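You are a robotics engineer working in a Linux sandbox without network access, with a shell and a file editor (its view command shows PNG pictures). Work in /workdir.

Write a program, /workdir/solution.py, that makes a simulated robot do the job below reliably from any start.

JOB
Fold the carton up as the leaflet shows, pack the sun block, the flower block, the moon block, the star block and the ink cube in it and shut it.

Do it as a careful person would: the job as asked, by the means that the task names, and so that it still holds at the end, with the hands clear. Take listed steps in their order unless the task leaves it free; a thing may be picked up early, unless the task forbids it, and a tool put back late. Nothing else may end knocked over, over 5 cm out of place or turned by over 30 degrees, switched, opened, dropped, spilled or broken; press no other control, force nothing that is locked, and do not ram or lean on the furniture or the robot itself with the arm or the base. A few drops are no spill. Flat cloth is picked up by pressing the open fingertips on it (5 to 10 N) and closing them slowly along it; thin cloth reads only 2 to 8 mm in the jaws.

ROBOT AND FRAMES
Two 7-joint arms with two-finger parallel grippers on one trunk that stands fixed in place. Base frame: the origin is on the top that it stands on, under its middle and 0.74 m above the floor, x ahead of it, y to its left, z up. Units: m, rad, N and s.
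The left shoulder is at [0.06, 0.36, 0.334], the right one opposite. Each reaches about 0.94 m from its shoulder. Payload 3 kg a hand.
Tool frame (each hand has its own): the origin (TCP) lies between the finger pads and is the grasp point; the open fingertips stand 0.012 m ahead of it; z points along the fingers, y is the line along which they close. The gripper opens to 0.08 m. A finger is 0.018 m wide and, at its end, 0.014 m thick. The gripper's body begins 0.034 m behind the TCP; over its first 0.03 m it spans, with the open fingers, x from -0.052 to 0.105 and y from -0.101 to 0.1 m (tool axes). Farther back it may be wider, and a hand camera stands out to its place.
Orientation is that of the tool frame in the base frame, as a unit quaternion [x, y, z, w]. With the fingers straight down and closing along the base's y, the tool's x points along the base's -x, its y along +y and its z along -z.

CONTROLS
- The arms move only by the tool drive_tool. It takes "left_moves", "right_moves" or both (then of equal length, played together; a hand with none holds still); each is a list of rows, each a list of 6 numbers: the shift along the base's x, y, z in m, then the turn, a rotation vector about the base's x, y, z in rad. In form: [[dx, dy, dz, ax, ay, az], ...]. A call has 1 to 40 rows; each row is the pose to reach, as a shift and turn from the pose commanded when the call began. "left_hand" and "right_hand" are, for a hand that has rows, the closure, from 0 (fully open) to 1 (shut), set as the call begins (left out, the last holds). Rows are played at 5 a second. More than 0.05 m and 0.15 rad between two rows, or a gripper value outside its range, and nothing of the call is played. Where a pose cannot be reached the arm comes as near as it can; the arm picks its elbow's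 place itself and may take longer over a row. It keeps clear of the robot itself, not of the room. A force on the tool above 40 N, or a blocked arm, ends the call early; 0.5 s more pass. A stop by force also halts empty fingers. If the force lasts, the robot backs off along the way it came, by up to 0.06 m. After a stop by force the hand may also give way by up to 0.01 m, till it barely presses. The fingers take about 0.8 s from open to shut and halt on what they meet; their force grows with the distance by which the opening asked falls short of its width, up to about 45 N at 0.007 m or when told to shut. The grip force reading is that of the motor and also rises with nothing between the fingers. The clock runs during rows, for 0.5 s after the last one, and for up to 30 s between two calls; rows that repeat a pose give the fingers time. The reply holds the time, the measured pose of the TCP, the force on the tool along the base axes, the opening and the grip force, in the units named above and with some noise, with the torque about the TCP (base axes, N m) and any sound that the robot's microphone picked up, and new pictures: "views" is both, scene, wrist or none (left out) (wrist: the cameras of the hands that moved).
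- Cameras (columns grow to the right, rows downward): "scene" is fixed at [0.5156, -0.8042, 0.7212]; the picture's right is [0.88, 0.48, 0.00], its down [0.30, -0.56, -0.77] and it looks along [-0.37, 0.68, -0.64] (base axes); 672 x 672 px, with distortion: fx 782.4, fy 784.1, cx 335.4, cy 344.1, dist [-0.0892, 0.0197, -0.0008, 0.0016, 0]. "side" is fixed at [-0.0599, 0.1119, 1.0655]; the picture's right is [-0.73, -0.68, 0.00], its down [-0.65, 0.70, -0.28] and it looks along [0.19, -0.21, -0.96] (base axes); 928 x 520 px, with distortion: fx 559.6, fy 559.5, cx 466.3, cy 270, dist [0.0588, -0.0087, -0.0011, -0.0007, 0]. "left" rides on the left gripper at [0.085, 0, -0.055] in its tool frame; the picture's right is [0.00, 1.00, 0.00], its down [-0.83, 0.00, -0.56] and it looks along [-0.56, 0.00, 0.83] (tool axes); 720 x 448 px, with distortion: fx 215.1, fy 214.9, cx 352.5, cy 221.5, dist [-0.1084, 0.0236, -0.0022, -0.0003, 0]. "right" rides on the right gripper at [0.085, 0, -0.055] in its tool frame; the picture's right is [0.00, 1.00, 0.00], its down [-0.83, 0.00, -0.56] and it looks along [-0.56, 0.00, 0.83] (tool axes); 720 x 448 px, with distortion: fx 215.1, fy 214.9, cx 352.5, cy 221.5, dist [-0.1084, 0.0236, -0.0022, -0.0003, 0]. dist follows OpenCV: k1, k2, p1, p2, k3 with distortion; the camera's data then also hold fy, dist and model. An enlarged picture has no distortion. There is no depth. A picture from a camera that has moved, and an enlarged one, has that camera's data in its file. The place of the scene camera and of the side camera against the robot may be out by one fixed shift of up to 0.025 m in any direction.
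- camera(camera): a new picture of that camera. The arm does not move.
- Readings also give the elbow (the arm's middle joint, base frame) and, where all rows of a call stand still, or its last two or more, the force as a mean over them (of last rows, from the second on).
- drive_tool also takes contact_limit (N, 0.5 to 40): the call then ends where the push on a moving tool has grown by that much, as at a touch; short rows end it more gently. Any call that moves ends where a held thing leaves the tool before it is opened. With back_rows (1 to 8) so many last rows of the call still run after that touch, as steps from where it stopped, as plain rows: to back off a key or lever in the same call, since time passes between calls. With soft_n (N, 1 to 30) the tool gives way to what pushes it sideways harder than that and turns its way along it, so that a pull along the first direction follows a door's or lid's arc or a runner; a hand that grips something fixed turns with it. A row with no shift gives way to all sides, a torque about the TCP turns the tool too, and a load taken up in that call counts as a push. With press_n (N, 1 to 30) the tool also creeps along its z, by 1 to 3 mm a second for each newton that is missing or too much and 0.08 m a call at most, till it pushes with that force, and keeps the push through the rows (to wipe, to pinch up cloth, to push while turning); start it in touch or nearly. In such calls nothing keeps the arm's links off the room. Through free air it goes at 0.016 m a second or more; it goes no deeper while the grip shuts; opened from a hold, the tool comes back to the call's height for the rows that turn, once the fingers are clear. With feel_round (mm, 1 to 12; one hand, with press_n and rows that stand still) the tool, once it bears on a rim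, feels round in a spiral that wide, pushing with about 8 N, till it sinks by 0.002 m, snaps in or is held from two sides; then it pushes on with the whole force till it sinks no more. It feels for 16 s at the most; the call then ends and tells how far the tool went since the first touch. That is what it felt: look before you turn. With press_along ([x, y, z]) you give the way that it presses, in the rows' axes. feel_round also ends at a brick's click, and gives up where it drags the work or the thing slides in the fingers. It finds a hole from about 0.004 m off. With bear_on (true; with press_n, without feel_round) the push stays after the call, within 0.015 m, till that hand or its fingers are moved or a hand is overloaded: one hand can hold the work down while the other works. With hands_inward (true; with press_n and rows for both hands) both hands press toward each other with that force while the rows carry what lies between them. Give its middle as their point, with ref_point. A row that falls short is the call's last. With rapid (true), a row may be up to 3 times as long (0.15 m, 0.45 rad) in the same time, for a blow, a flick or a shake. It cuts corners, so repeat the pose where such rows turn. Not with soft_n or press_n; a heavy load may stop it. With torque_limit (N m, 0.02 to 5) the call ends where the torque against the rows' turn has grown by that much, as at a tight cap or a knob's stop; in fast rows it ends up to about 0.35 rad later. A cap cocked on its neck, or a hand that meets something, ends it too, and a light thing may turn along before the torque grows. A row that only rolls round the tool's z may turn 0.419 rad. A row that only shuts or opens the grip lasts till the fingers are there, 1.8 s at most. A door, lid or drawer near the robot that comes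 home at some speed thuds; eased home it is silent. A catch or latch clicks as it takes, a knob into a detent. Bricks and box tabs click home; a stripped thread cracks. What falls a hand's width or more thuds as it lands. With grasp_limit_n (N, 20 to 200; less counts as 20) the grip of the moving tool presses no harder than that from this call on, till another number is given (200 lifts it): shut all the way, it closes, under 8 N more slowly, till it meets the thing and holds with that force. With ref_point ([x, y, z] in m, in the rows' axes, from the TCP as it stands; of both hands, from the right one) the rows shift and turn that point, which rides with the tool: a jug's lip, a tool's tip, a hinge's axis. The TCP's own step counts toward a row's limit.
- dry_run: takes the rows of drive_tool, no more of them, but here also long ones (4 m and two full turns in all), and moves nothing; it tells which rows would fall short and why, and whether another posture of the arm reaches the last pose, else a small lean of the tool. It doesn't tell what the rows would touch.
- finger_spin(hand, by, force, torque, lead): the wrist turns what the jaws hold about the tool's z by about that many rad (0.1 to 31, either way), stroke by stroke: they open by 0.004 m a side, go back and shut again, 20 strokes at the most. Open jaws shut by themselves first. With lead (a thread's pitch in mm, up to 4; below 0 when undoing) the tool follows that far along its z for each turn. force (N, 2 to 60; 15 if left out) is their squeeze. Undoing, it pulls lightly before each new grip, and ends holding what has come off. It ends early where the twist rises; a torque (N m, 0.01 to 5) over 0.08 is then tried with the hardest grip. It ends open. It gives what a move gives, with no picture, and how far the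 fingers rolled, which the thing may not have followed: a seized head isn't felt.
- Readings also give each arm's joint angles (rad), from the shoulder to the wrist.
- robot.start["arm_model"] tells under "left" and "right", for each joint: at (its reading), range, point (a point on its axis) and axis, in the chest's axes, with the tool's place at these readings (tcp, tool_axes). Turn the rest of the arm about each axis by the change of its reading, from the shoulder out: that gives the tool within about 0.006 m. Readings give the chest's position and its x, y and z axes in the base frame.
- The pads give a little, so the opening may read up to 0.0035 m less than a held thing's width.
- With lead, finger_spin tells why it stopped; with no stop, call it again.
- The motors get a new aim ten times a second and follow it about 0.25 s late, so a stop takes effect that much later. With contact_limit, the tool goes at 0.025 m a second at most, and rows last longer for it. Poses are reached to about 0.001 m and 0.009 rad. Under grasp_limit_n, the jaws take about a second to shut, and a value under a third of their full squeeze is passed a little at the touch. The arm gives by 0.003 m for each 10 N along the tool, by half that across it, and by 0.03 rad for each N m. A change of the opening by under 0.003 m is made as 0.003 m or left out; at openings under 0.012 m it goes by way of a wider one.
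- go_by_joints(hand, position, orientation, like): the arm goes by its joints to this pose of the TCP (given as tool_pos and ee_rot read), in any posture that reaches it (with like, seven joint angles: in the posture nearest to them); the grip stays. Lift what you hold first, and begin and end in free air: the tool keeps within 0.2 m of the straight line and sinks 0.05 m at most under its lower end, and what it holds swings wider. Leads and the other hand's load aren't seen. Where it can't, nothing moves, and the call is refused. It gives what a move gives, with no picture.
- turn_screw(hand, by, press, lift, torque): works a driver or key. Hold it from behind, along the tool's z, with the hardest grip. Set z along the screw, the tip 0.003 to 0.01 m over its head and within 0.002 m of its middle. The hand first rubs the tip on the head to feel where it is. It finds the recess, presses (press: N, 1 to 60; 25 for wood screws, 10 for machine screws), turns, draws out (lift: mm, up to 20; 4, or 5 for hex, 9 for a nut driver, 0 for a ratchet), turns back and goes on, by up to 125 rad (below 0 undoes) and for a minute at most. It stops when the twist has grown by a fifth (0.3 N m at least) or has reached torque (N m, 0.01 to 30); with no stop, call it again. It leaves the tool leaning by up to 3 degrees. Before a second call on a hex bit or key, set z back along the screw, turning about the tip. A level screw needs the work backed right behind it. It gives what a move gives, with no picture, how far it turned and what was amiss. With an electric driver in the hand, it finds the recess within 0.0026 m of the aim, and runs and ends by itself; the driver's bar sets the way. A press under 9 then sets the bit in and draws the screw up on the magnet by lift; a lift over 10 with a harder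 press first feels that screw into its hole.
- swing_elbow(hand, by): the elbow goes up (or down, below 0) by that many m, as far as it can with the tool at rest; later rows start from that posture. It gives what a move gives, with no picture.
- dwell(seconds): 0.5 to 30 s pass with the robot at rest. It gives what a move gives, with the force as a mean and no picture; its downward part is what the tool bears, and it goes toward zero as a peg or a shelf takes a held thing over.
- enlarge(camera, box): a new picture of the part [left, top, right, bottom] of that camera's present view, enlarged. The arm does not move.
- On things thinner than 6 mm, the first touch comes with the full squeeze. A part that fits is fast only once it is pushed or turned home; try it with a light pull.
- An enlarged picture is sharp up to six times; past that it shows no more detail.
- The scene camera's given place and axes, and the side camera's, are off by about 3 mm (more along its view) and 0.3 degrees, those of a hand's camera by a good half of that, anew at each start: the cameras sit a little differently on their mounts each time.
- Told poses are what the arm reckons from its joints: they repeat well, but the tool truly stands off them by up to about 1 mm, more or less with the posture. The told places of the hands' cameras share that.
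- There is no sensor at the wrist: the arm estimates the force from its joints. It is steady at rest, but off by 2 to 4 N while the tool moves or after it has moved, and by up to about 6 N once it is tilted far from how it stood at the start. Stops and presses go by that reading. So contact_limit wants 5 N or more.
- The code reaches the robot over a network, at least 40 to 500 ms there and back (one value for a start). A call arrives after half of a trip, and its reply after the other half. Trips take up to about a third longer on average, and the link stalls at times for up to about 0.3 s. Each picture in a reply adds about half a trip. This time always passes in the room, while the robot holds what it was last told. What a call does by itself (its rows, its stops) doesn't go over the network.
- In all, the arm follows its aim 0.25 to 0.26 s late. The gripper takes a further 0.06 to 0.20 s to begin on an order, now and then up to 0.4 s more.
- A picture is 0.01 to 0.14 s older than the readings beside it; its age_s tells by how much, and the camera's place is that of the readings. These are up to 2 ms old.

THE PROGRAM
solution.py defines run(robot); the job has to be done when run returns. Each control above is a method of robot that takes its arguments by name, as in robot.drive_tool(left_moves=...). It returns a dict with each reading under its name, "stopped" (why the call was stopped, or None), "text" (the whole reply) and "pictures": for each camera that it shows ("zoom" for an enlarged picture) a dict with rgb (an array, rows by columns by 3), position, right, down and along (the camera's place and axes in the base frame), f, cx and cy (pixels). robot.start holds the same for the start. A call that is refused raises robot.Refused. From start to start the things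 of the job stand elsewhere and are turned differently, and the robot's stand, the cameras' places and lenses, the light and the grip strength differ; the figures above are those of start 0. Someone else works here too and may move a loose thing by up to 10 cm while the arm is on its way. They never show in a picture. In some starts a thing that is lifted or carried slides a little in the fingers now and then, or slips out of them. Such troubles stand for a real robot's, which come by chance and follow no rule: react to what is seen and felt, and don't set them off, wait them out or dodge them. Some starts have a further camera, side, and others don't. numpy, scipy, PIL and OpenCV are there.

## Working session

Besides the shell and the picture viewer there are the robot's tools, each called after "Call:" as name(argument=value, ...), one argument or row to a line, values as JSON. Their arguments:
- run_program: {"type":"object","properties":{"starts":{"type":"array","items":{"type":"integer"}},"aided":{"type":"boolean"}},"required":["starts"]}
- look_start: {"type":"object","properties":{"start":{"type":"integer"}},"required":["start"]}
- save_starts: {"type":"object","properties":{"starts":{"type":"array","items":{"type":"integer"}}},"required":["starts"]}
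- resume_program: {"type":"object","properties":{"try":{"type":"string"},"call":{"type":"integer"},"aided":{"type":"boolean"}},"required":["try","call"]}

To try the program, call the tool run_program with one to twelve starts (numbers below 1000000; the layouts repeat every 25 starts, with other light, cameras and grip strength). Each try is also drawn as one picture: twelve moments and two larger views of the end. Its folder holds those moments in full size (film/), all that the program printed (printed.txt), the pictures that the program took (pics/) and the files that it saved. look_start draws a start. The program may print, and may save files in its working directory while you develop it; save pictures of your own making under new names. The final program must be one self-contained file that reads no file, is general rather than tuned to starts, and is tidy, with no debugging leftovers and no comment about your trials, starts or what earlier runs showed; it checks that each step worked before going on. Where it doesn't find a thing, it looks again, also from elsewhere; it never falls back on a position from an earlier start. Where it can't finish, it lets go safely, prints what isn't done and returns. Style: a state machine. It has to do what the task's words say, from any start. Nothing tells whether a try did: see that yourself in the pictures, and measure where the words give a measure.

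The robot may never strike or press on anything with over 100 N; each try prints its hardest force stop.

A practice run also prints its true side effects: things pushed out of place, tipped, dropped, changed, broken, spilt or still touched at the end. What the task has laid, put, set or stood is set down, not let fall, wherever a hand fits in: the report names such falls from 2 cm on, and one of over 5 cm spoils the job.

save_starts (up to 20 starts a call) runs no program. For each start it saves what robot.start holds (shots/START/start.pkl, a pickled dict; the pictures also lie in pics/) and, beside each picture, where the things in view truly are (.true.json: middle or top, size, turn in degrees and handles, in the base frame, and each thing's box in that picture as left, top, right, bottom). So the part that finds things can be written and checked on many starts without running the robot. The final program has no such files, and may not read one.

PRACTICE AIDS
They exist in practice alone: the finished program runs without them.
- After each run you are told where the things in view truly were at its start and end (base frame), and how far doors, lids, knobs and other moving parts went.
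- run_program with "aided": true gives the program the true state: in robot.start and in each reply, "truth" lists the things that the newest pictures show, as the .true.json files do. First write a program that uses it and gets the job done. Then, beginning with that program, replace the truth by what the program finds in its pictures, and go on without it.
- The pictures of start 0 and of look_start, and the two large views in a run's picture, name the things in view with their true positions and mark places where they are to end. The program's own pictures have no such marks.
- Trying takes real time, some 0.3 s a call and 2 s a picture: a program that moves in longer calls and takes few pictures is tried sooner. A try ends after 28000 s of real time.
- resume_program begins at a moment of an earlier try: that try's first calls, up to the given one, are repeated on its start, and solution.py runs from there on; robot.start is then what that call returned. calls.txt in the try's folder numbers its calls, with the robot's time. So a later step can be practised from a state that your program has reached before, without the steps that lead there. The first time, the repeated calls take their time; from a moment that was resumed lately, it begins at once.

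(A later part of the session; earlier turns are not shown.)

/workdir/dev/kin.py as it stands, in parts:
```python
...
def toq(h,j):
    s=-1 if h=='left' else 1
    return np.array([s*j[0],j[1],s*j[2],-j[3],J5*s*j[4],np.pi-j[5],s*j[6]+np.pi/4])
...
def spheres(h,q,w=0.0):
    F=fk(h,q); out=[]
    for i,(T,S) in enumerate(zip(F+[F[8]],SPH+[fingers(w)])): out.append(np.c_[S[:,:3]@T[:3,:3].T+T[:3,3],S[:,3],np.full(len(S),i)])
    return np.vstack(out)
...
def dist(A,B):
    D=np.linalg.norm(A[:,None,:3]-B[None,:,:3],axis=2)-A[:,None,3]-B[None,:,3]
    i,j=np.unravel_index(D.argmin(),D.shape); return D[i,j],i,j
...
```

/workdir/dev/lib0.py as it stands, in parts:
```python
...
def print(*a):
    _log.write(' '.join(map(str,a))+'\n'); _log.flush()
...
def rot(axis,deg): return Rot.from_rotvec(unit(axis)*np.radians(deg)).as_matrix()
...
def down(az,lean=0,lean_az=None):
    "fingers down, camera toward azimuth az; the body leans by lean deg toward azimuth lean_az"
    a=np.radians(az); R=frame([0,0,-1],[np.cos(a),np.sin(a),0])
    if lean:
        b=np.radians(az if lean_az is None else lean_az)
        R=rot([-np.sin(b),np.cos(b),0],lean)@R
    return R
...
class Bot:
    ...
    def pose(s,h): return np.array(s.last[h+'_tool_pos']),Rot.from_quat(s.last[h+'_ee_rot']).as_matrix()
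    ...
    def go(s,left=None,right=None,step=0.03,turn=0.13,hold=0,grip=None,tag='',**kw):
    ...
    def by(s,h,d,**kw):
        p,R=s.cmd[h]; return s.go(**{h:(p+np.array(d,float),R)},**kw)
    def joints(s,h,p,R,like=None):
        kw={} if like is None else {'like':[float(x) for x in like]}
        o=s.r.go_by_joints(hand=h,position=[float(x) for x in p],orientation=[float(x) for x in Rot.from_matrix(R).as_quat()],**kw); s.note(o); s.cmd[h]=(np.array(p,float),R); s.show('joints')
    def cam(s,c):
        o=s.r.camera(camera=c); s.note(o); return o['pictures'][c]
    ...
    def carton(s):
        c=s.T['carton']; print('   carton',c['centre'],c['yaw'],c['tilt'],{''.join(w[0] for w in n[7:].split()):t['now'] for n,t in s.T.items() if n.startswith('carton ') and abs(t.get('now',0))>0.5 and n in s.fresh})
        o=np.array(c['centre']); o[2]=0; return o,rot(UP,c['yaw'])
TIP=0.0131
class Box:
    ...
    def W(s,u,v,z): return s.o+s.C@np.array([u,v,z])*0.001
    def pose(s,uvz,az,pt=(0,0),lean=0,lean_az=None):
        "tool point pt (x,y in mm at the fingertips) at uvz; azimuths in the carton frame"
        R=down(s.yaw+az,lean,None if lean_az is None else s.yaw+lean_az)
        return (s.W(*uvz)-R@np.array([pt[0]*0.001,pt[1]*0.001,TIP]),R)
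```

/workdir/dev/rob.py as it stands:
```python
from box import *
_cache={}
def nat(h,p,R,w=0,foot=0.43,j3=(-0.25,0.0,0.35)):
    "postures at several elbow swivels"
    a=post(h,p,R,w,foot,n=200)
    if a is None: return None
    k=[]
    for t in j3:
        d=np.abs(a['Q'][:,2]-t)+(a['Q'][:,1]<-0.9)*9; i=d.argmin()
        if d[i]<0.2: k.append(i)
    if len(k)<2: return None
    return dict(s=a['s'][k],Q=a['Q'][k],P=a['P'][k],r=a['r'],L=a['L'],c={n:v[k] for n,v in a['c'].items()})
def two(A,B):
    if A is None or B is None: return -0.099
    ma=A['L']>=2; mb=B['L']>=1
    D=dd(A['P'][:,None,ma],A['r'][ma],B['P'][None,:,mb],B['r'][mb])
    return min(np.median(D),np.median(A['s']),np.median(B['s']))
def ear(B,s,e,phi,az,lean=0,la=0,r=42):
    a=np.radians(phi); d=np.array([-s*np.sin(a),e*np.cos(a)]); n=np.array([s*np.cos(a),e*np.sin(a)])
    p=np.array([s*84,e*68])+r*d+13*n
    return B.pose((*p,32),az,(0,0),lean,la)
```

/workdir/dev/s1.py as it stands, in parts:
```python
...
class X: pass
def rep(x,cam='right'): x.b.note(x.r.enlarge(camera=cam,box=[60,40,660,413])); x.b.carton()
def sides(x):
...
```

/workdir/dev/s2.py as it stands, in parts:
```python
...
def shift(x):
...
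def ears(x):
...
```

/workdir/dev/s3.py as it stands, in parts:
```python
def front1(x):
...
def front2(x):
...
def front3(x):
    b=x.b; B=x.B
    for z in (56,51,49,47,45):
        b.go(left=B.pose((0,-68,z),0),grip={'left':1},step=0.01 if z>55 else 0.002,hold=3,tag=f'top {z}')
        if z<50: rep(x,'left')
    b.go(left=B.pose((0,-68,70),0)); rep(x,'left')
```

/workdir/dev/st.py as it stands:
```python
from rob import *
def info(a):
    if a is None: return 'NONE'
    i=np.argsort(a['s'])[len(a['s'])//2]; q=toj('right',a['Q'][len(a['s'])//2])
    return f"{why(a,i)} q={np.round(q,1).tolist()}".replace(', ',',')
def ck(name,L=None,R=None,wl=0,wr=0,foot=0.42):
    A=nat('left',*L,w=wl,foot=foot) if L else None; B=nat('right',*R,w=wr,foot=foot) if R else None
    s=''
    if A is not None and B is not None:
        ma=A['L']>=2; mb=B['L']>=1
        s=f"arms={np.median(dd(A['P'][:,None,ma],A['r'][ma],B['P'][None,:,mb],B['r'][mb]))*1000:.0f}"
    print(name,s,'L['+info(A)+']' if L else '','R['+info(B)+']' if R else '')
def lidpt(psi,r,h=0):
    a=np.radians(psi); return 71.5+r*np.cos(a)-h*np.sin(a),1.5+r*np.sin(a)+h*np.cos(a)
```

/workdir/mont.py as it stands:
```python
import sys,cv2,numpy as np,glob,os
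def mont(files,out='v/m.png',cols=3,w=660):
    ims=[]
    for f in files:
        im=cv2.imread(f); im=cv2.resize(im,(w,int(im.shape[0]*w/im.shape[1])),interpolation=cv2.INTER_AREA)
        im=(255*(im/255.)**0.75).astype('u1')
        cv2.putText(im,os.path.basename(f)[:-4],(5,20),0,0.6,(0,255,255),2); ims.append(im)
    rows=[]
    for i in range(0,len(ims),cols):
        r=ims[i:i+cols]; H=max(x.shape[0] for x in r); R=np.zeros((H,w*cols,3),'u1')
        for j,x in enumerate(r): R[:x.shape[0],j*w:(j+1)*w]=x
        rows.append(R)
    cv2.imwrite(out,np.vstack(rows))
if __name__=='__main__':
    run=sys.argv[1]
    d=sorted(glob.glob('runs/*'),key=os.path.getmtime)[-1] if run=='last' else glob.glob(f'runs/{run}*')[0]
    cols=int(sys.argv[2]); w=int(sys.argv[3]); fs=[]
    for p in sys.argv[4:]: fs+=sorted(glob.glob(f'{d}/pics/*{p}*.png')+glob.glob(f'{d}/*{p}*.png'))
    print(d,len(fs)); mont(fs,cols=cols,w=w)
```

```bash
cd /workdir/dev; cat > t6.py <<'E'
from st import *
for cx,cy,yaw in ((0.26,0.02,180),(0.24,-0.01,192),(0.225,-0.03,200),(0.22,-0.03,210)):
    B=Box(cx,cy,yaw); print('==',cx,cy,yaw)
    L=B.pose((-82,-40,31),270,(0,0),25,270)
    ck('hold',L=L)
    for az in (0,180):
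        for psi,d,r in ((32,62,60),(32,62,15),(32,100,15),(30,145,15)):
            v,z=lidpt(psi,182); a=np.radians(d); 
            R=B.pose((-45,v+r*np.cos(a),z+r*np.sin(a)),az,(0,0),90-d,90)
            ck(f'twist az{az} d{d} r{r}',L=L if d>140 else None,R=R,wr=0.08 if d<70 else 0)
E
python3 t6.py
```

```text
== 0.26 0.02 180
hold  L[leaf=30 q=[0.1,0.5,0.3,2.7,-0.9,-0.3,-0.3]] 
twist az0 d62 r60   R[NONE]
twist az0 d62 r15   R[NONE]
twist az0 d100 r15   R[lim=20 q=[0.6,-0.3,-0.0,3.0,-0.3,0.5,0.9]]
twist az0 d145 r15 arms=47 L[leaf=30 q=[0.1,0.5,0.3,2.7,-0.9,-0.3,-0.3]] R[ q=[1.0,0.2,-0.0,2.5,-0.5,1.3,1.3]]
twist az180 d62 r60   R[NONE]
twist az180 d62 r15   R[NONE]
twist az180 d100 r15   R[lim=20 q=[0.6,-0.3,-0.0,3.0,-0.3,0.5,-2.3]]
twist az180 d145 r15 arms=47 L[leaf=30 q=[0.1,0.5,0.3,2.7,-0.9,-0.3,-0.3]] R[ q=[0.9,0.2,0.0,2.5,-0.5,1.3,-1.8]]
== 0.24 -0.01 192
hold  L[lim=21 q=[0.6,0.4,-0.0,2.8,-0.6,-0.5,-0.1]] 
twist az0 d62 r60   R[lim=20 q=[0.2,-0.4,0.0,3.0,0.8,0.7,-0.7]]
twist az0 d62 r15   R[lim=24 q=[0.2,-0.2,0.1,3.0,1.0,0.6,-0.8]]
twist az0 d100 r15   R[lim=23 q=[0.5,-0.2,-0.0,3.0,-0.4,0.5,0.6]]
twist az0 d145 r15 arms=47 L[lim=21 q=[0.6,0.4,-0.0,2.8,-0.6,-0.5,-0.1]] R[ q=[1.0,0.2,-0.1,2.6,-0.7,1.2,1.3]]
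twist az180 d62 r60   R[NONE]
twist az180 d62 r15   R[NONE]
twist az180 d100 r15   R[lim=23 q=[0.5,-0.2,-0.0,3.0,-0.4,0.5,-2.5]]
twist az180 d145 r15 arms=47 L[lim=21 q=[0.6,0.4,-0.0,2.8,-0.6,-0.5,-0.1]] R[ q=[1.0,0.2,-0.1,2.6,-0.7,1.2,-1.9]]
== 0.225 -0.03 200
hold  L[lim=13 q=[0.5,0.5,0.4,2.9,-0.0,-0.6,-0.4]] 
twist az0 d62 r60   R[ q=[0.1,-0.3,0.0,2.9,0.7,0.8,-0.8]]
twist az0 d62 r15   R[ q=[0.2,-0.2,0.1,2.9,0.9,0.7,-0.9]]
twist az0 d100 r15   R[lim=25 q=[0.5,-0.2,-0.0,3.0,-0.4,0.4,0.5]]
twist az0 d145 r15 arms=47 L[lim=13 q=[0.5,0.5,0.4,2.9,-0.0,-0.6,-0.4]] R[ q=[0.8,0.2,0.1,2.7,-0.9,1.2,1.3]]
twist az180 d62 r60   R[NONE]
twist az180 d62 r15   R[NONE]
twist az180 d100 r15   R[lim=25 q=[0.5,-0.2,-0.0,3.0,-0.4,0.4,-2.6]]
twist az180 d145 r15 arms=47 L[lim=13 q=[0.5,0.5,0.4,2.9,-0.0,-0.6,-0.4]] R[ q=[1.0,0.2,-0.2,2.7,-0.9,1.1,-1.9]]
== 0.22 -0.03 210
hold  L[NONE] 
twist az0 d62 r60   R[ q=[0.2,-0.2,0.0,2.7,0.7,0.8,-0.8]]
twist az0 d62 r15   R[ q=[-0.0,-0.0,0.3,2.8,0.8,0.7,-0.9]]
twist az0 d100 r15   R[ q=[0.4,-0.1,0.1,2.9,-0.4,0.4,0.4]]
twist az0 d145 r15  L[NONE] R[ q=[1.0,0.2,-0.1,2.6,-1.0,1.1,1.2]]
twist az180 d62 r60   R[NONE]
twist az180 d62 r15   R[NONE]
twist az180 d100 r15   R[ q=[0.5,-0.1,0.0,2.9,-0.4,0.4,-2.8]]
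twist az180 d145 r15  L[NONE] R[ q=[0.9,0.2,-0.0,2.6,-1.0,1.1,-1.9]]
```

```bash
cd /workdir/dev; cat > t6.py <<'E'
from st import *
for cx,cy,yaw in ((0.26,0.0,180),(0.26,-0.05,180),(0.245,-0.02,190)):
    B=Box(cx,cy,yaw); print('==',cx,cy,yaw)
    for park in ([-0.8,-0.7,0,2.7,0,1.1,0],[-1.5,-0.3,0,2.4,0,1.0,0],[-2.0,0.0,0,2.2,0,1.0,0]):
        Pk=spheres('right',toq('right',np.array(park)),0)
        o=[]
        for psi,d,r in ((27,62,60),(27,62,15),(27,100,15),(22,125,15),(18,136,15)):
            v,z=lidpt(psi,182); a=np.radians(d); 
            L=B.pose((-45,v+r*np.cos(a),z+r*np.sin(a)),0,(0,0),90-d,90)
            A=nat('left',*L,foot=0.42)
            o.append('-' if A is None else [round(dist(np.c_[p,A['r']],Pk)[0]*1000) for p in A['P']])
            if park[0]==-0.8: ck(f'd{d} r{r}',L=L)
        print(park[0],o)
E
python3 t6.py
```

```text
== 0.26 0.0 180
d62 r60  L[obase=31 q=[1.3,0.9,-0.0,1.1,-0.1,1.6,1.3]] 
d62 r15  L[ q=[1.2,0.9,0.0,1.2,-0.2,1.5,1.3]] 
d100 r15  L[ q=[1.2,0.5,-0.0,2.0,0.2,0.5,1.0]] 
d125 r15  L[NONE] 
d136 r15  L[lim=28 q=[0.7,0.8,0.3,2.2,-0.6,-0.5,1.5]] 
-0.8 [[-22, -14, -6], [-24, -13, -4], [44, 64, 94], '-', [153, 153]]
-1.5 [[-32, -23, -10], [-21, -10, 2], [79, 99, 130], '-', [153, 153]]
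-2.0 [[-5, 5, 18], [10, 22, 34], [113, 133, 134], '-', [153, 153]]
== 0.26 -0.05 180
d62 r60  L[NONE] 
d62 r15  L[obase=22 q=[1.3,1.2,-0.0,0.7,-0.1,1.7,1.3]] 
d100 r15  L[ q=[1.2,0.6,-0.0,1.8,0.1,0.5,1.1]] 
d125 r15  L[NONE] 
d136 r15  L[ q=[0.7,0.8,0.3,2.0,-0.6,-0.4,1.5]] 
-0.8 ['-', [-33, -26, -16], [9, 28, 59], '-', [120, 120]]
-1.5 ['-', [-41, -36, -30], [39, 59, 90], '-', [120, 120]]
-2.0 ['-', [-21, -16, -8], [74, 94, 105], '-', [120, 120]]
== 0.245 -0.02 190
d62 r60  L[ q=[1.2,1.1,0.1,0.8,-0.1,1.8,1.4]] 
d62 r15  L[ q=[1.2,1.0,0.0,1.0,-0.1,1.6,1.4]] 
d100 r15  L[ q=[1.1,0.6,0.0,1.9,0.1,0.5,1.2]] 
d125 r15  L[ q=[0.8,0.7,0.3,2.2,-0.1,-0.2,1.3]] 
d136 r15  L[lim=23 q=[0.7,0.8,0.3,2.2,-0.2,-0.5,1.3]] 
-0.8 [[16, 27, 36], [10, 21, 32], [49, 68, 99], [148, 148], [149, 149]]
-1.5 [[7, 14, 22], [7, 14, 25], [79, 100, 130], [148, 148], [149, 149]]
-2.0 [[25, 33, 42], [30, 38, 50], [115, 135, 139], [148, 148], [149, 149]]
```

```bash
cd /workdir; cat > dev/s4.py <<'E'
def about(B,pose,vz,deg):
    "turn a pose about the carton's u axis through (v,z); deg>0 lifts the front"
    Q=rot(B.C[:,0],-deg); c=B.W(0,*vz); return (c+Q@(pose[0]-c),Q@pose[1])
def lidpt(psi,r,h=0):
    a=np.radians(psi); return 71.5+r*np.cos(a)-h*np.sin(a),1.5+r*np.sin(a)+h*np.cos(a)
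def rock(x,top=75):
    b=x.b; B=x.B
    b.by('left',[0,0.03,0.16])
    b.joints('left',np.array([0.2,0.68,0.36]),down(235),like=[-1.2,-0.5,0,2.6,0,1.0,0])
    b.go(right=B.pose((-82,60,200),90))
    def G(z,B,l=33): return B.pose((-82,-33,z),90,(0,0),l,270)
    b.joints('right',*G(150,B,15),like=[0.8,0,0,2.5,0,0.7,-0.7])
    b.go(right=G(70,B),grip={'right':0.65})
    b.go(right=G(31,B),step=0.015); b.go(right=G(31,B),grip={'right':1},hold=4)
    B=x.B=Box(0.255,-0.04,185); P=G(31,B)
    b.go(right=[P]+[about(B,P,(71.5,1.5),a) for a in np.linspace(0,top,12)[1:]],step=0.012,hold=2,tag='rock'); rep(x)
    x.r.dwell(seconds=10); b.cam('scene')
    b.go(right=[about(B,P,(71.5,1.5),a) for a in np.linspace(top,0,12)[1:]],step=0.015,hold=2,tag='back'); rep(x)
    B=x.B=Box(0.235,-0.03,205); P=G(31,B)
    b.go(right=P,step=0.01,turn=0.06,hold=1)
    b.go(right=P,grip={'right':0.65},hold=3); b.go(right=G(80,B)); b.cam('scene'); b.carton()
def twist(x):
    b=x.b; B=x.B
    def F(psi,d,r=15,u=-45):
        v,z=lidpt(psi,182.2); a=np.radians(d); return B.pose((u,v+r*np.cos(a),z+r*np.sin(a)),0,(0,0),90-d,90)
    b.go(right=[B.pose((-60,60,170),45),F(31,90,90),F(31,62,65)],grip={'right':0}); b.cam('scene'); b.cam('right')
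    b.go(right=F(31,62),step=0.015); b.go(right=F(31,62),grip={'right':1},hold=4,tag='pinched'); rep(x)
    d0=62
    for psi,d in ((31,90),(31,120),(30,148)):
        b.go(right=[F(psi,a) for a in np.linspace(d0,d,5)[1:]],turn=0.1,hold=1,tag=f'twist {d}'); d0=d; b.cam('scene'); rep(x)
    x.r.dwell(seconds=10)
    b.go(right=[F(31,a) for a in np.linspace(148,105,5)[1:]],turn=0.1,hold=1)
    b.go(right=F(31,105),grip={'right':0.3},hold=3); b.go(right=F(31,105,70)); b.cam('scene'); rep(x)
E
cat > dev/e19.py <<'E'
def run(robot):
    x=X(); x.r=robot; b=x.b=Bot(robot)
    sides(x); shift(x); ears(x); front1(x); front2(x); front3(x); rock(x); twist(x)
E
./fk e19 040 158 -v
```

```text
159  l=[265,28,243] q=[1.1,-0.4,-0.1,2.7,-0.0,0.8,1.1] | 
160 joints l=[200,680,360] q=[-1.1,-0.6,-0.0,2.6,-0.0,1.2,-0.2] | 
161  r=[347,-131,212] q=[-2.1,0.4,2.8,2.8,-0.2,0.7,-0.7] | r lim 20J4@0/5
162 joints r=[347,-34,163] q=[0.9,0.1,0.0,2.5,-0.2,0.8,-0.5] | 
163  r=[347,-30,81] q=[1.0,0.4,0.0,2.2,-0.4,1.0,-0.3] | 
164  r=[347,-30,42] q=[1.0,0.5,-0.0,2.2,-0.4,1.0,-0.3] | 
165  r=[347,-30,42] q=[1.0,0.5,-0.0,2.2,-0.4,1.0,-0.3] | 
166  r=[344,-114,120] q=[0.3,-0.0,0.3,2.8,1.6,0.6,-2.6] | 
170  r=[333,7,42] q=[0.9,0.5,0.1,2.2,-0.5,1.0,-0.3] | 
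172  r=[292,41,42] q=[1.0,0.5,0.2,2.2,-0.6,1.0,-0.4] | 
173  r=[292,41,42] q=[1.0,0.5,0.2,2.2,-0.6,1.0,-0.4] | 
174  r=[292,41,91] q=[1.0,0.4,0.2,2.2,-0.6,1.0,-0.4] | 
176  r=[387,-251,164] q=[0.7,-0.2,-0.5,2.8,0.5,0.8,-0.7] | 
179  r=[378,-229,120] q=[0.8,-0.1,-0.5,2.8,0.8,0.7,-0.9] | 
180  r=[378,-229,120] q=[0.8,-0.1,-0.5,2.8,0.8,0.7,-0.9] | 
182  r=[372,-217,123] q=[0.6,-0.1,-0.2,2.9,-0.1,0.4,0.0] | 
185  r=[366,-205,120] q=[0.5,-0.0,0.1,2.8,-0.8,0.7,0.9] | 
188  r=[363,-197,107] q=[0.7,0.2,0.2,2.6,-1.0,1.2,1.3] | 
192  r=[369,-211,122] q=[0.5,-0.1,0.0,2.9,-0.6,0.5,0.6] | 
193  r=[369,-211,122] q=[0.5,-0.1,0.0,2.9,-0.6,0.5,0.6] | 
194  r=[363,-198,176] q=[0.5,-0.3,0.0,2.9,-0.4,0.7,0.5] | 

end
```

Call:
resume_program(
  try="040_start20",
  call=158,
  aided=true,
)

```text
start 20: the program ran to its end; ended at 388 s after 38 calls; force stops 0; side effects: order tray was pushed out of place; picture: runs/042_start20/film.png
truly, at the start (base frame, m): carton middle [0.244, -0.093, 0.002], turned -165.0 degrees; sun block middle [0.041, 0.163, 0.014], turned -95.0 degrees; carton inside top [0.245, -0.095, 0.003], turned -165.0 degrees; flower block middle [0.102, 0.158, 0.014], turned -95.0 degrees; moon block middle [0.223, 0.149, 0.014], turned -95.0 degrees; star block middle [0.284, 0.144, 0.014], turned -95.0 degrees; ink cube middle [0.162, 0.153, 0.014], turned -95.0 degrees; box folding leaflet middle [0.515, -0.046, 0.133], turned -88.0 degrees; yellow t-shirt middle [0.481, 0.35, 0.036], its own corners (two of the hem, then the upper outer ends) [[0.402, 0.345, 0.005], [0.474, 0.353, 0.005], [0.53, 0.251, 0.005], [0.426, 0.426, 0.005]], the middle of its top edge [0.565, 0.327, 0.009], 20% lying open; blue basket middle [0.478,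 0.34, 0.04], turned -90.0 degrees; carton left side middle [0.347, -0.066, 0.002], turned to -0.0 degrees (shut 90.0, open 0.0); carton left front ear middle [0.322, 0.028, 0.002], turned to -0.0 degrees (shut 90.0, open 0.0); carton left back ear middle [0.371, -0.159, 0.002], turned to 0.0 degrees (shut 90.0, open 0.0); order tray middle [0.162, 0.153, 0.005], turned -5.0 degrees
truly, at the end (base frame, m): carton middle [0.237, -0.03, 0.002], turned -155.0 degrees; carton inside top [0.237, -0.032, 0.003], turned -155.0 degrees; flower block middle [0.099, 0.211, 0.014], turned -89.0 degrees; moon block middle [0.221, 0.213, 0.014], turned -89.0 degrees; star block middle [0.282, 0.213, 0.014], turned -89.0 degrees; ink cube middle [0.16, 0.211, 0.014], turned -89.0 degrees; carton lid flap middle [0.33, -0.231, 0.119], turned to 68.6 degrees (shut 90.0, open 0.0); carton lid middle [0.308, -0.184, 0.064], turned to 0.0 degrees (shut 90.0, open 0.0); carton left lid wing middle [0.395, -0.146, 0.065], turned to 0.3 degrees (shut 90.0, open 0.0); carton right lid wing middle [0.222, -0.226, 0.065], turned to 0.4 degrees (shut 90.0, open 0.0); carton back wall middle [0.275, -0.114, 0.015], turned to 32.5 degrees (shut 90.0, open 0.0); carton left back ear middle [0.315, -0.072, 0.026], turned to 84.8 degrees (shut 90.0, open 0.0); carton right back ear middle [0.216, -0.116, 0.027], turned to 88.9 degrees (shut 90.0, open 0.0); box folding leaflet middle [0.515, -0.046, 0.133], turned -88.0 degrees; carton left side middle [0.311, 0.004, 0.026], turned to 89.7 degrees (shut 90.0, open 0.0); carton right side middle [0.162, -0.065, 0.026], turned to 88.9 degrees (shut 90.0, open 0.0)
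truly, parts that move: carton left side turns from 90 (shut) to 0 (open) degrees: -0 at the start, -0 to 89.8 on the way, 89.7 at the end; carton left front ear turns from 90 (shut) to 0 (open) degrees: -0 at the start, -0 to 89.6 on the way, 89.6 at the end; carton left back ear turns from 90 (shut) to 0 (open) degrees: 0 at the start, 0 to 88.5 on the way, 84.8 at the end; carton wall top turns from 90 (shut) to 0 (open) degrees: 84 at the start, 84 to 84 on the way, 84 at the end; carton inner wall turns from 90 (shut) to 0 (open) degrees: 95.1 at the start, 95.1 to 95.1 on the way, 95.1 at the end; carton front wall turns from 90 (shut) to 0 (open) degrees: 89.4 at the start, 89.4 to 89.4 on the way, 89.4 at the end; carton right front ear turns from 90 (shut) to 0 (open) degrees: 89.6 at the start, 89.6 to 89.6 on the way, 89.6 at the end; carton left lid wing turns from 90 (shut) to 0 (open) degrees: 0.2 at the start, 0.2 to 0.3 on the way, 0.3 at the end
```

```bash
cd /workdir; ./lg; python3 mont.py last 4 480 scene right
```

```text
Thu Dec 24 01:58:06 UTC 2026
/workdir/runs/042_start20

=== live from here
 carton [0.265, -0.071, 0.002] -180.0 0 {'ls': 88.9, 'lfe': 89.6, 'lbe': 82.3, 'rs': 88.9, 'rfe': 89.6, 'fw': 89.4, 'wt': 84.0, 'iw': 95.1}
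[joints] #160 t=315.4 l p=199 681 360 e=-0.7 0.6 0.1 F=-1 -1 1 op=0 r p=347 -203 92 e=0.4 -0.3 -0.5 F=0 -0 0 op=32
[joints] #162 t=322.6 l p=200 680 360 e=-0.1 -0.2 -0.1 F=1 -0 0 op=0 r p=347 -34 162 e=-0.0 0.0 -0.4 F=1 -3 -0 op=32
[rock] #166 t=333.6 r p=344 -114 120 e=0.3 0.1 0.5 F=-1 2 4 op=2
 carton [0.26, -0.093, 0.07] -175.0 74 {'ls': 89.5, 'lfe': 89.6, 'lbe': 88.5, 'rfe': 89.6, 'bw': 73.8, 'fw': 89.4, 'wt': 84.0, 'iw': 95.1}
[back] #170 t=347.9 r p=334 7 43 e=0.5 0.1 1.0 F=1 -4 4 op=3
 carton [0.256, -0.041, 0.003] -175.0 1 {'ls': 89.8, 'lfe': 89.6, 'lbe': 84.7, 'rs': 88.9, 'rfe': 89.6, 'bw': 31.5, 'fw': 89.4, 'wt': 84.0, 'iw': 95.1}
 carton [0.236, -0.031, 0.002] -155.0 0 {'ls': 89.8, 'lfe': 89.6, 'lbe': 84.8, 'rs': 88.9, 'rfe': 89.6, 'bw': 31.3, 'fw': 89.4, 'wt': 84.0, 'iw': 95.1}
[pinched] #180 t=361.9 r p=378 -229 121 e=0.0 -0.0 0.4 F=0 2 1 op=3
 carton [0.238, -0.035, 0.002] -155.0 1 {'ls': 89.8, 'lbe': 84.8, 'rbe': 88.9, 'bw': 31.5, 'l': 2.6, 'lf': 27.7}
[twist 90] #182 t=364.7 r p=372 -217 124 e=-0.2 0.1 0.4 F=1 -1 1 op=3
 carton [0.237, -0.033, 0.002] -155.0 0 {'ls': 89.8, 'lbe': 84.7, 'rbe': 88.9, 'bw': 31.1, 'l': 2.7, 'lf': 55.4}
[twist 120] #185 t=367.6 r p=366 -205 120 e=-0.1 -0.1 0.1 F=0 -4 2 op=2
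 carton [0.236, -0.03, 0.002] -155.0 0 {'ls': 89.8, 'lbe': 84.7, 'rbe': 88.9, 'bw': 30.7, 'l': 2.5, 'lf': 86.2}
[twist 148] #188 t=370.5 r p=363 -197 108 e=-0.0 0.4 0.3 F=1 -6 1 op=3
 carton [0.235, -0.027, 0.002] -155.0 0 {'ls': 89.8, 'lbe': 84.5, 'rbe': 88.9, 'bw': 30.1, 'l': 1.9, 'lf': 116.0}
 carton [0.237, -0.03, 0.002] -155.0 0 {'ls': 89.7, 'lbe': 84.8, 'rbe': 88.9, 'bw': 32.5, 'lf': 68.6}
runs/042_start20 8
```

View /workdir/v/m.png

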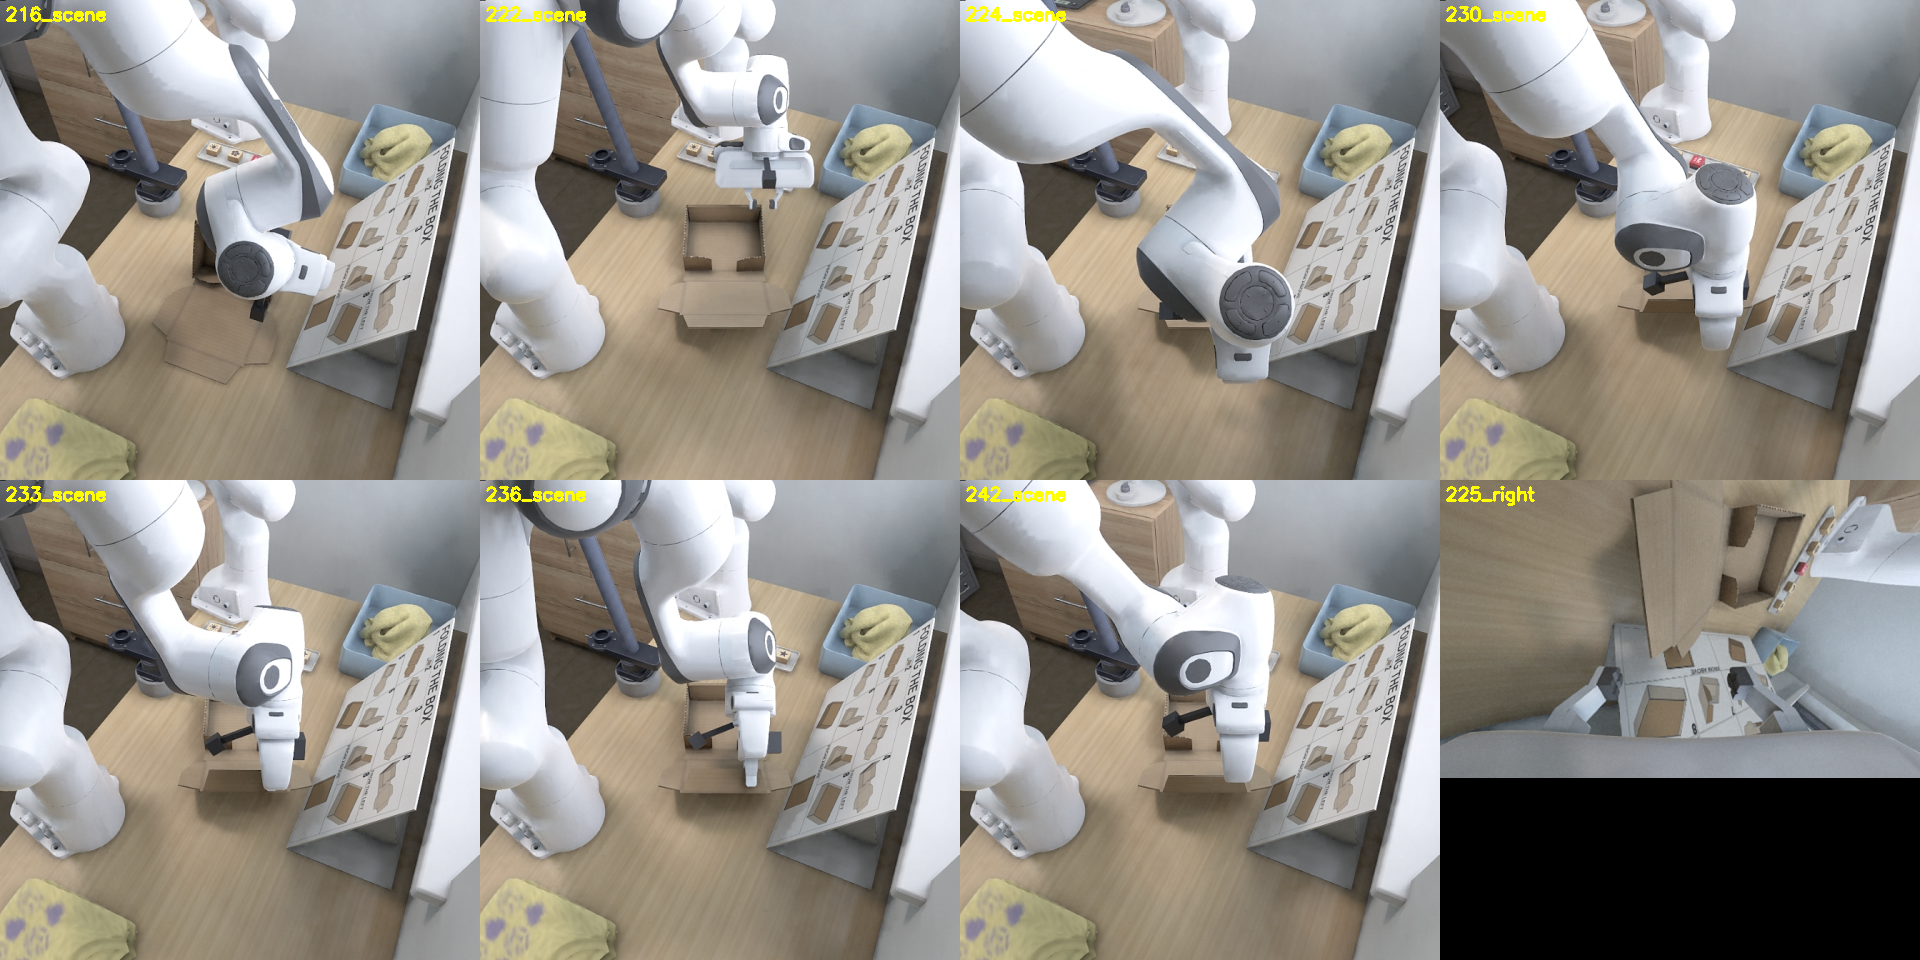

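```bash
cd /workdir; cat >> dev/s4.py <<'E'
def pack(x):
    b=x.b; B=x.B=Box(0.237,-0.03,205)
    spots=[(-28,44),(-28,8),(28,8),(-28,-28),(28,-28)]
    b.go(right=[B.pose((-20,60,170),45)])
    for (px,py),(u,v) in zip([(0.282,0.213),(0.221,0.213),(0.16,0.211),(0.099,0.211),(0.038,0.21)],spots):
        W=lambda z:(np.array([px,py,z+TIP]),down(271))
        b.go(right=[W(0.09),W(0.035)],grip={'right':0.4}); b.go(right=W(0.011),step=0.012)
        b.go(right=W(0.011),grip={'right':1},hold=4,tag='grip')
        b.go(right=[W(0.085),B.pose((u,v,85),90)]); b.go(right=B.pose((u,v,10.5),90),step=0.015,hold=1,tag='set')
        b.go(right=B.pose((u,v,10.5),90),grip={'right':0.52},hold=2); b.go(right=B.pose((u,v,85),90))
    b.cam('right'); b.carton()
def over(x):
    b=x.b; B=x.B
    def G(z,l=15): return B.pose((-82,-42,z),270,(0,0),l,270)
    def Pp(psi,gap=0,u=-40):
        v,z=lidpt(psi,182.2); return B.pose((u,v+11+gap,z-18),90)
    b.go(right=[B.pose((-40,100,170),90),B.pose((-40,250,160),90),Pp(32,14)],grip={'right':1})
    b.joints('left',*G(160,0),like=[0.6,0.2,0,2.6,0,0.3,-0.5])
    b.go(left=G(70),grip={'left':0.65}); b.go(left=G(31),step=0.015); b.go(left=G(31),grip={'left':1},hold=4,tag='held')
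    b.go(right=[Pp(a) for a in (32,40,50,60,70,80,88)],step=0.015,hold=1,tag='88'); b.cam('scene'); rep(x)
    def Q(psi,d=115,u=-10,lean=10):
        a=np.radians(psi); return B.pose((u,71.5+d*np.cos(a)+1.5*np.sin(a),50.5+d*np.sin(a)-1.5*np.cos(a)),90,(-9.5,0),lean,90)
    for a in (100,112,124):
        b.go(right=[Q(a-6),Q(a)],step=0.015,hold=1,tag=f'lid {a}'); b.cam('scene'); rep(x)
    x.Q=Q
E
cat > dev/e19.py <<'E'
def run(robot):
    x=X(); x.r=robot; b=x.b=Bot(robot)
    sides(x); shift(x); ears(x); front1(x); front2(x); front3(x); rock(x); twist(x); pack(x); over(x)
E
tail -1 runs/042_start20/calls.txt; ./fk e19 042 196 -v
```

```text
196 387.6 s enlarge
197  r=[280,-75,184] q=[1.0,-0.3,-0.1,2.8,-0.0,0.6,-0.3] | 
198  r=[282,213,49] q=[1.2,0.6,0.0,2.0,-0.0,0.5,-0.4] | 
199  r=[282,213,25] q=[1.2,0.7,0.0,1.9,-0.0,0.5,-0.4] | 
200  r=[282,213,25] q=[1.2,0.7,0.0,1.9,-0.0,0.5,-0.4] | 
201  r=[281,-58,99] q=[0.9,0.0,0.1,2.8,0.0,0.3,-1.1] | 
202  r=[281,-58,24] q=[0.9,0.3,0.0,2.8,-0.0,0.1,-1.0] | 
203  r=[281,-58,24] q=[0.9,0.3,0.0,2.8,-0.0,0.1,-1.0] | 
204  r=[281,-58,99] q=[0.9,0.0,0.1,2.8,0.0,0.3,-1.1] | 
205  r=[221,213,49] q=[1.2,0.6,0.1,2.0,-0.1,0.5,-0.2] | 
206  r=[221,213,25] q=[1.2,0.7,0.1,2.0,-0.1,0.5,-0.2] | 
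207  r=[221,213,25] q=[1.2,0.7,0.1,2.0,-0.1,0.5,-0.2] | 
208  r=[265,-25,99] q=[0.9,0.1,0.1,2.7,-0.0,0.3,-1.0] | 
209  r=[265,-25,24] q=[0.9,0.3,0.1,2.7,-0.1,0.1,-0.9] | 
210  r=[265,-25,24] q=[0.9,0.3,0.1,2.7,-0.1,0.1,-0.9] | 
211  r=[265,-25,99] q=[0.8,0.1,0.2,2.7,-0.0,0.3,-1.0] | 
212  r=[160,211,49] q=[1.2,0.6,0.2,2.1,-0.2,0.5,-0.1] | arms 18L2R6@8/11
213  r=[160,211,25] q=[1.2,0.6,0.1,2.1,-0.2,0.4,-0.1] | 
214  r=[160,211,25] q=[1.2,0.6,0.1,2.1,-0.2,0.4,-0.1] | 
215  r=[215,-49,99] q=[0.9,-0.0,0.2,2.9,0.0,0.3,-0.9] | arms 18L2R6@2/12
216  r=[215,-49,24] q=[1.0,0.3,0.0,2.8,-0.3,0.0,-0.7] | 
217  r=[215,-49,24] q=[1.0,0.3,0.0,2.8,-0.3,0.0,-0.7] | 
218  r=[215,-49,99] q=[0.8,-0.0,0.4,2.9,0.0,0.3,-0.9] | 
219  r=[99,211,49] q=[1.2,0.6,0.3,2.1,-0.3,0.5,0.1] | arms 3L2R6@9/12
220  r=[99,211,25] q=[1.2,0.6,0.3,2.1,-0.4,0.5,0.2] | 
221  r=[99,211,25] q=[1.2,0.6,0.3,2.1,-0.4,0.5,0.2] | 
222  r=[250,8,99] q=[0.6,0.1,0.4,2.7,-0.1,0.3,-0.8] | arms 5L2R6@2/12
223  r=[250,8,24] q=[0.8,0.4,0.2,2.6,-0.4,0.2,-0.6] | 
224  r=[250,8,24] q=[0.8,0.4,0.2,2.6,-0.4,0.2,-0.6] | 
225  r=[250,8,99] q=[0.6,0.1,0.5,2.7,-0.2,0.3,-0.8] | 
226  r=[38,210,49] q=[1.2,0.6,0.4,2.1,-0.4,0.5,0.3] | arms 7L2R6@9/12
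227  r=[38,210,25] q=[1.2,0.6,0.3,2.1,-0.4,0.5,0.3] | arms 21L0R8@1/2
228  r=[38,210,25] q=[1.2,0.6,0.3,2.1,-0.4,0.5,0.3] | arms 21L0R8@0/5
229  r=[199,-16,99] q=[0.6,0.0,0.6,2.8,-0.0,0.3,-0.8] | arms 10L2R6@2/13; r mast 12@5/13
230  r=[199,-16,24] q=[0.9,0.3,0.2,2.7,-0.6,0.1,-0.4] | 
231  r=[199,-16,24] q=[0.9,0.3,0.2,2.7,-0.6,0.1,-0.4] | 
232  r=[199,-16,99] q=[0.5,0.0,0.7,2.8,-0.1,0.3,-0.8] | 
234  r=[379,-240,94] q=[0.1,-0.0,0.2,2.9,0.0,0.3,-1.7] | 
235 joints l=[294,43,173] q=[0.8,-0.2,0.2,2.7,0.1,0.6,-0.2] | 
236  l=[292,46,83] q=[0.4,0.2,0.7,2.8,0.7,-0.1,-0.8] | 
237  l=[292,46,44] q=[0.4,0.4,0.6,2.8,0.7,-0.3,-0.9] | 
238  l=[292,46,44] q=[0.4,0.4,0.6,2.8,0.7,-0.3,-0.9] | 
239  r=[311,-93,179] q=[0.4,-0.3,0.5,2.8,0.2,0.6,-1.4] | 
242  r=[273,-84,176] q=[0.6,-0.3,0.4,2.9,0.6,0.6,-1.6] | 
245  r=[263,-63,169] q=[0.6,-0.3,0.4,2.9,0.6,0.5,-1.5] | 
248  r=[254,-44,158] q=[0.6,-0.2,0.5,2.8,0.6,0.5,-1.5] | 

end
```

```bash
cd /workdir; python3 - <<'E'
s=open('dev/s4.py').read()
s=s.replace("    b.go(right=[B.pose((-20,60,170),45)])\n","    b.joints('left',np.array([0.02,0.68,0.36]),down(270),like=[-1.7,-0.6,0,2.6,0,1.2,0])\n    b.go(right=[B.pose((-20,60,170),45)])\n")
s=s.replace("    b.joints('left',*G(160,0)","    b.joints('left',np.array([0.38,0.3,0.3]),down(170),like=[0,-0.5,0,2.6,0,1.0,0])\n    b.joints('left',*G(160,0)")
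open('dev/s4.py','w').write(s)
E
./fk e19 042 196
```

```text
220  r=[99,211,49] q=[1.2,0.6,0.3,2.1,-0.3,0.5,0.1] | arms -0L2R6@9/12
223  r=[250,8,99] q=[0.6,0.1,0.4,2.7,-0.1,0.3,-0.8] | arms 3L2R6@2/12
227  r=[38,210,49] q=[1.2,0.6,0.4,2.1,-0.4,0.5,0.3] | arms 8L2R6@9/12
228  r=[38,210,25] q=[1.2,0.6,0.3,2.1,-0.4,0.5,0.3] | arms 21L0R8@1/2
229  r=[38,210,25] q=[1.2,0.6,0.3,2.1,-0.4,0.5,0.3] | arms 21L0R8@0/5
230  r=[199,-16,99] q=[0.6,0.0,0.6,2.8,-0.0,0.3,-0.8] | arms 11L2R6@2/13; r mast 12@5/13

end
```

Call:
resume_program(
  try="042_start20",
  call=196,
  aided=true,
)

```text
start 20: the program ran to its end; ended at 437 s after 25 calls; force stops 0; side effects: order tray was pushed out of place; picture: runs/043_start20/film.png
truly, at the start (base frame, m): carton middle [0.244, -0.093, 0.002], turned -165.0 degrees; sun block middle [0.041, 0.163, 0.014], turned -95.0 degrees; carton inside top [0.245, -0.095, 0.003], turned -165.0 degrees; flower block middle [0.102, 0.158, 0.014], turned -95.0 degrees; moon block middle [0.223, 0.149, 0.014], turned -95.0 degrees; star block middle [0.284, 0.144, 0.014], turned -95.0 degrees; ink cube middle [0.162, 0.153, 0.014], turned -95.0 degrees; box folding leaflet middle [0.515, -0.046, 0.133], turned -88.0 degrees; yellow t-shirt middle [0.481, 0.35, 0.036], its own corners (two of the hem, then the upper outer ends) [[0.402, 0.345, 0.005], [0.474, 0.353, 0.005], [0.53, 0.251, 0.005], [0.426, 0.426, 0.005]], the middle of its top edge [0.565, 0.327, 0.009], 20% lying open; blue basket middle [0.478, 0.34, 0.04], turned -90.0 degrees; carton left side middle [0.347, -0.066, 0.002], turned to -0.0 degrees (shut 90.0, open 0.0); carton left front ear middle [0.322, 0.028, 0.002], turned to -0.0 degrees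 (shut 90.0, open 0.0); carton left back ear middle [0.371, -0.159, 0.002], turned to 0.0 degrees (shut 90.0, open 0.0); order tray middle [0.162, 0.153, 0.005], turned -5.0 degrees
truly, at the end (base frame, m): carton middle [0.237, -0.03, 0.002], turned -155.0 degrees; sun block middle [0.038, 0.21, 0.014], turned -89.0 degrees; carton inside top [0.237, -0.032, 0.003], turned -155.0 degrees; flower block middle [0.099, 0.211, 0.014], turned -89.0 degrees; moon block middle [0.265, -0.025, 0.013], turned -65.0 degrees; star block middle [0.282, 0.213, 0.014], turned -89.0 degrees; ink cube middle [0.214, -0.049, 0.013], turned -65.0 degrees; order tray middle [0.16, 0.212, 0.005], turned 1.0 degrees; carton wall top middle [0.208, 0.032, 0.051], turned to 84.0 degrees (shut 90.0, open 0.0); carton front wall middle [0.206, 0.035, 0.026], turned to 89.4 degrees (shut 90.0, open 0.0); carton right front ear middle [0.16, 0.009, 0.027], turned to 89.6 degrees (shut 90.0, open 0.0); carton inner wall middle [0.209, 0.028, 0.027], turned to 95.1 degrees (shut 90.0, open 0.0); carton left front ear middle [0.255, 0.054, 0.026], turned to 89.6 degrees (shut 90.0, open 0.0); carton right side middle [0.162, -0.065, 0.026], turned to 88.9 degrees (shut 90.0, open 0.0); carton left side middle [0.311, 0.004, 0.026], turned to 89.7 degrees (shut 90.0, open 0.0); carton right back ear middle [0.216, -0.116, 0.027], turned to 88.9 degrees (shut 90.0, open 0.0)
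truly, parts that move: carton left side turns from 90 (shut) to 0 (open) degrees: -0 at the start, -0 to 89.8 on the way, 89.7 at the end; carton left front ear turns from 90 (shut) to 0 (open) degrees: -0 at the start, -0 to 89.6 on the way, 89.6 at the end; carton left back ear turns from 90 (shut) to 0 (open) degrees: 0 at the start, 0 to 88.5 on the way, 84.8 at the end; carton wall top turns from 90 (shut) to 0 (open) degrees: 84 at the start, 84 to 84 on the way, 84 at the end; carton inner wall turns from 90 (shut) to 0 (open) degrees: 95.1 at the start, 95.1 to 95.1 on the way, 95.1 at the end; carton front wall turns from 90 (shut) to 0 (open) degrees: 89.4 at the start, 89.4 to 89.4 on the way, 89.4 at the end; carton right front ear turns from 90 (shut) to 0 (open) degrees: 89.6 at the start, 89.6 to 89.6 on the way, 89.6 at the end; carton left lid wing turns from 90 (shut) to 0 (open) degrees: 0.2 at the start, 0.2 to 0.3 on the way, 0.3 at the end
```

```bash
cd /workdir; ./lg; python3 mont.py last 4 480 scene right
```

```text
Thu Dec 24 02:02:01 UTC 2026
/workdir/runs/043_start20

=== live from here
 carton [0.237, -0.03, 0.002] -155.0 0 {'ls': 89.7, 'lbe': 84.8, 'rbe': 88.9, 'bw': 32.5, 'lf': 68.6}
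[joints] #197 t=390.3 l p=20 680 360 e=0.0 0.2 0.1 F=-0 -0 0 op=0 r p=363 -198 176 e=0.1 0.1 -0.0 F=1 -3 -0 op=56
[grip] #201 t=398.8 r p=285 217 40 e=3.4 4.3 15.8 F=-0 -6 28 op=0
[set] #203 t=404.1 r p=281 -58 23 e=-0.3 -0.2 -0.2 F=-0 -0 1 op=0
[grip] #208 t=413.2 r p=221 213 24 e=0.4 -0.4 -0.3 F=1 -1 -0 op=29
[set] #210 t=418.1 r p=266 -26 23 e=-0.3 -0.1 -0.5 F=2 -1 1 op=29
[grip] #215 t=426.6 r p=160 211 24 e=0.3 0.1 -0.2 F=1 -0 1 op=30
[set] #217 t=431.7 r p=215 -49 23 e=0.1 0.2 -0.3 F=0 -1 1 op=30 r p=103 202 102 e=3.7 -9.2 54.2 F=1 -2 -0 op=48 q=1.3 0.4 0.2 2.2 -0.1 0.6 0.0
 ['right hand out of reach, approached as far as the arm can: row 10 (row 10: the arm would meet the other arm; short by 0.01 m and 0.017 rad)']
runs/043_start20 1
```

View /workdir/v/m.png

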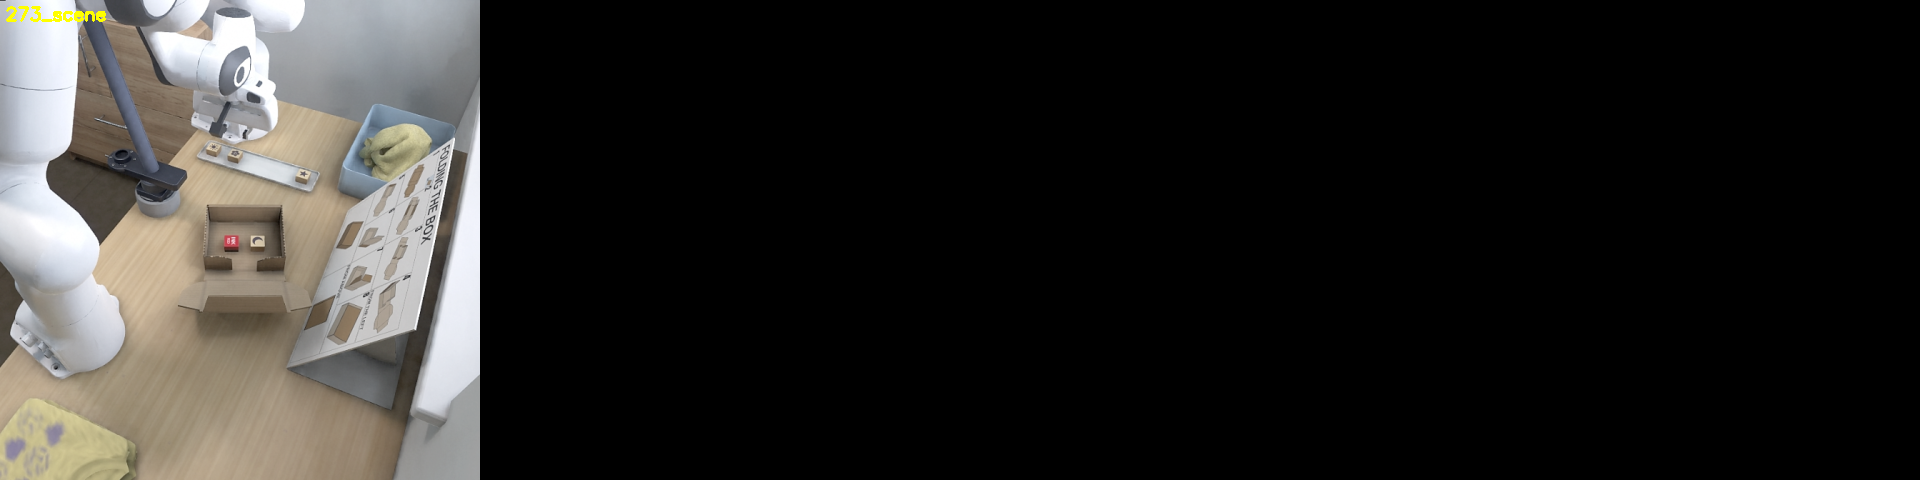

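```bash
cd /workdir; tail -4 runs/043_start20/calls.txt; python3 - <<'E'
s=open('dev/s4.py').read()
s=s.replace(",(0.099,0.211),(0.038,0.21)]","]")
open('dev/s4.py','w').write(s)
E
./fk e19 043 219
```

```text
218 433.1 s drive_tool
219 434.4 s drive_tool
220 437.0 s drive_tool
221 437.1 s camera

end
```

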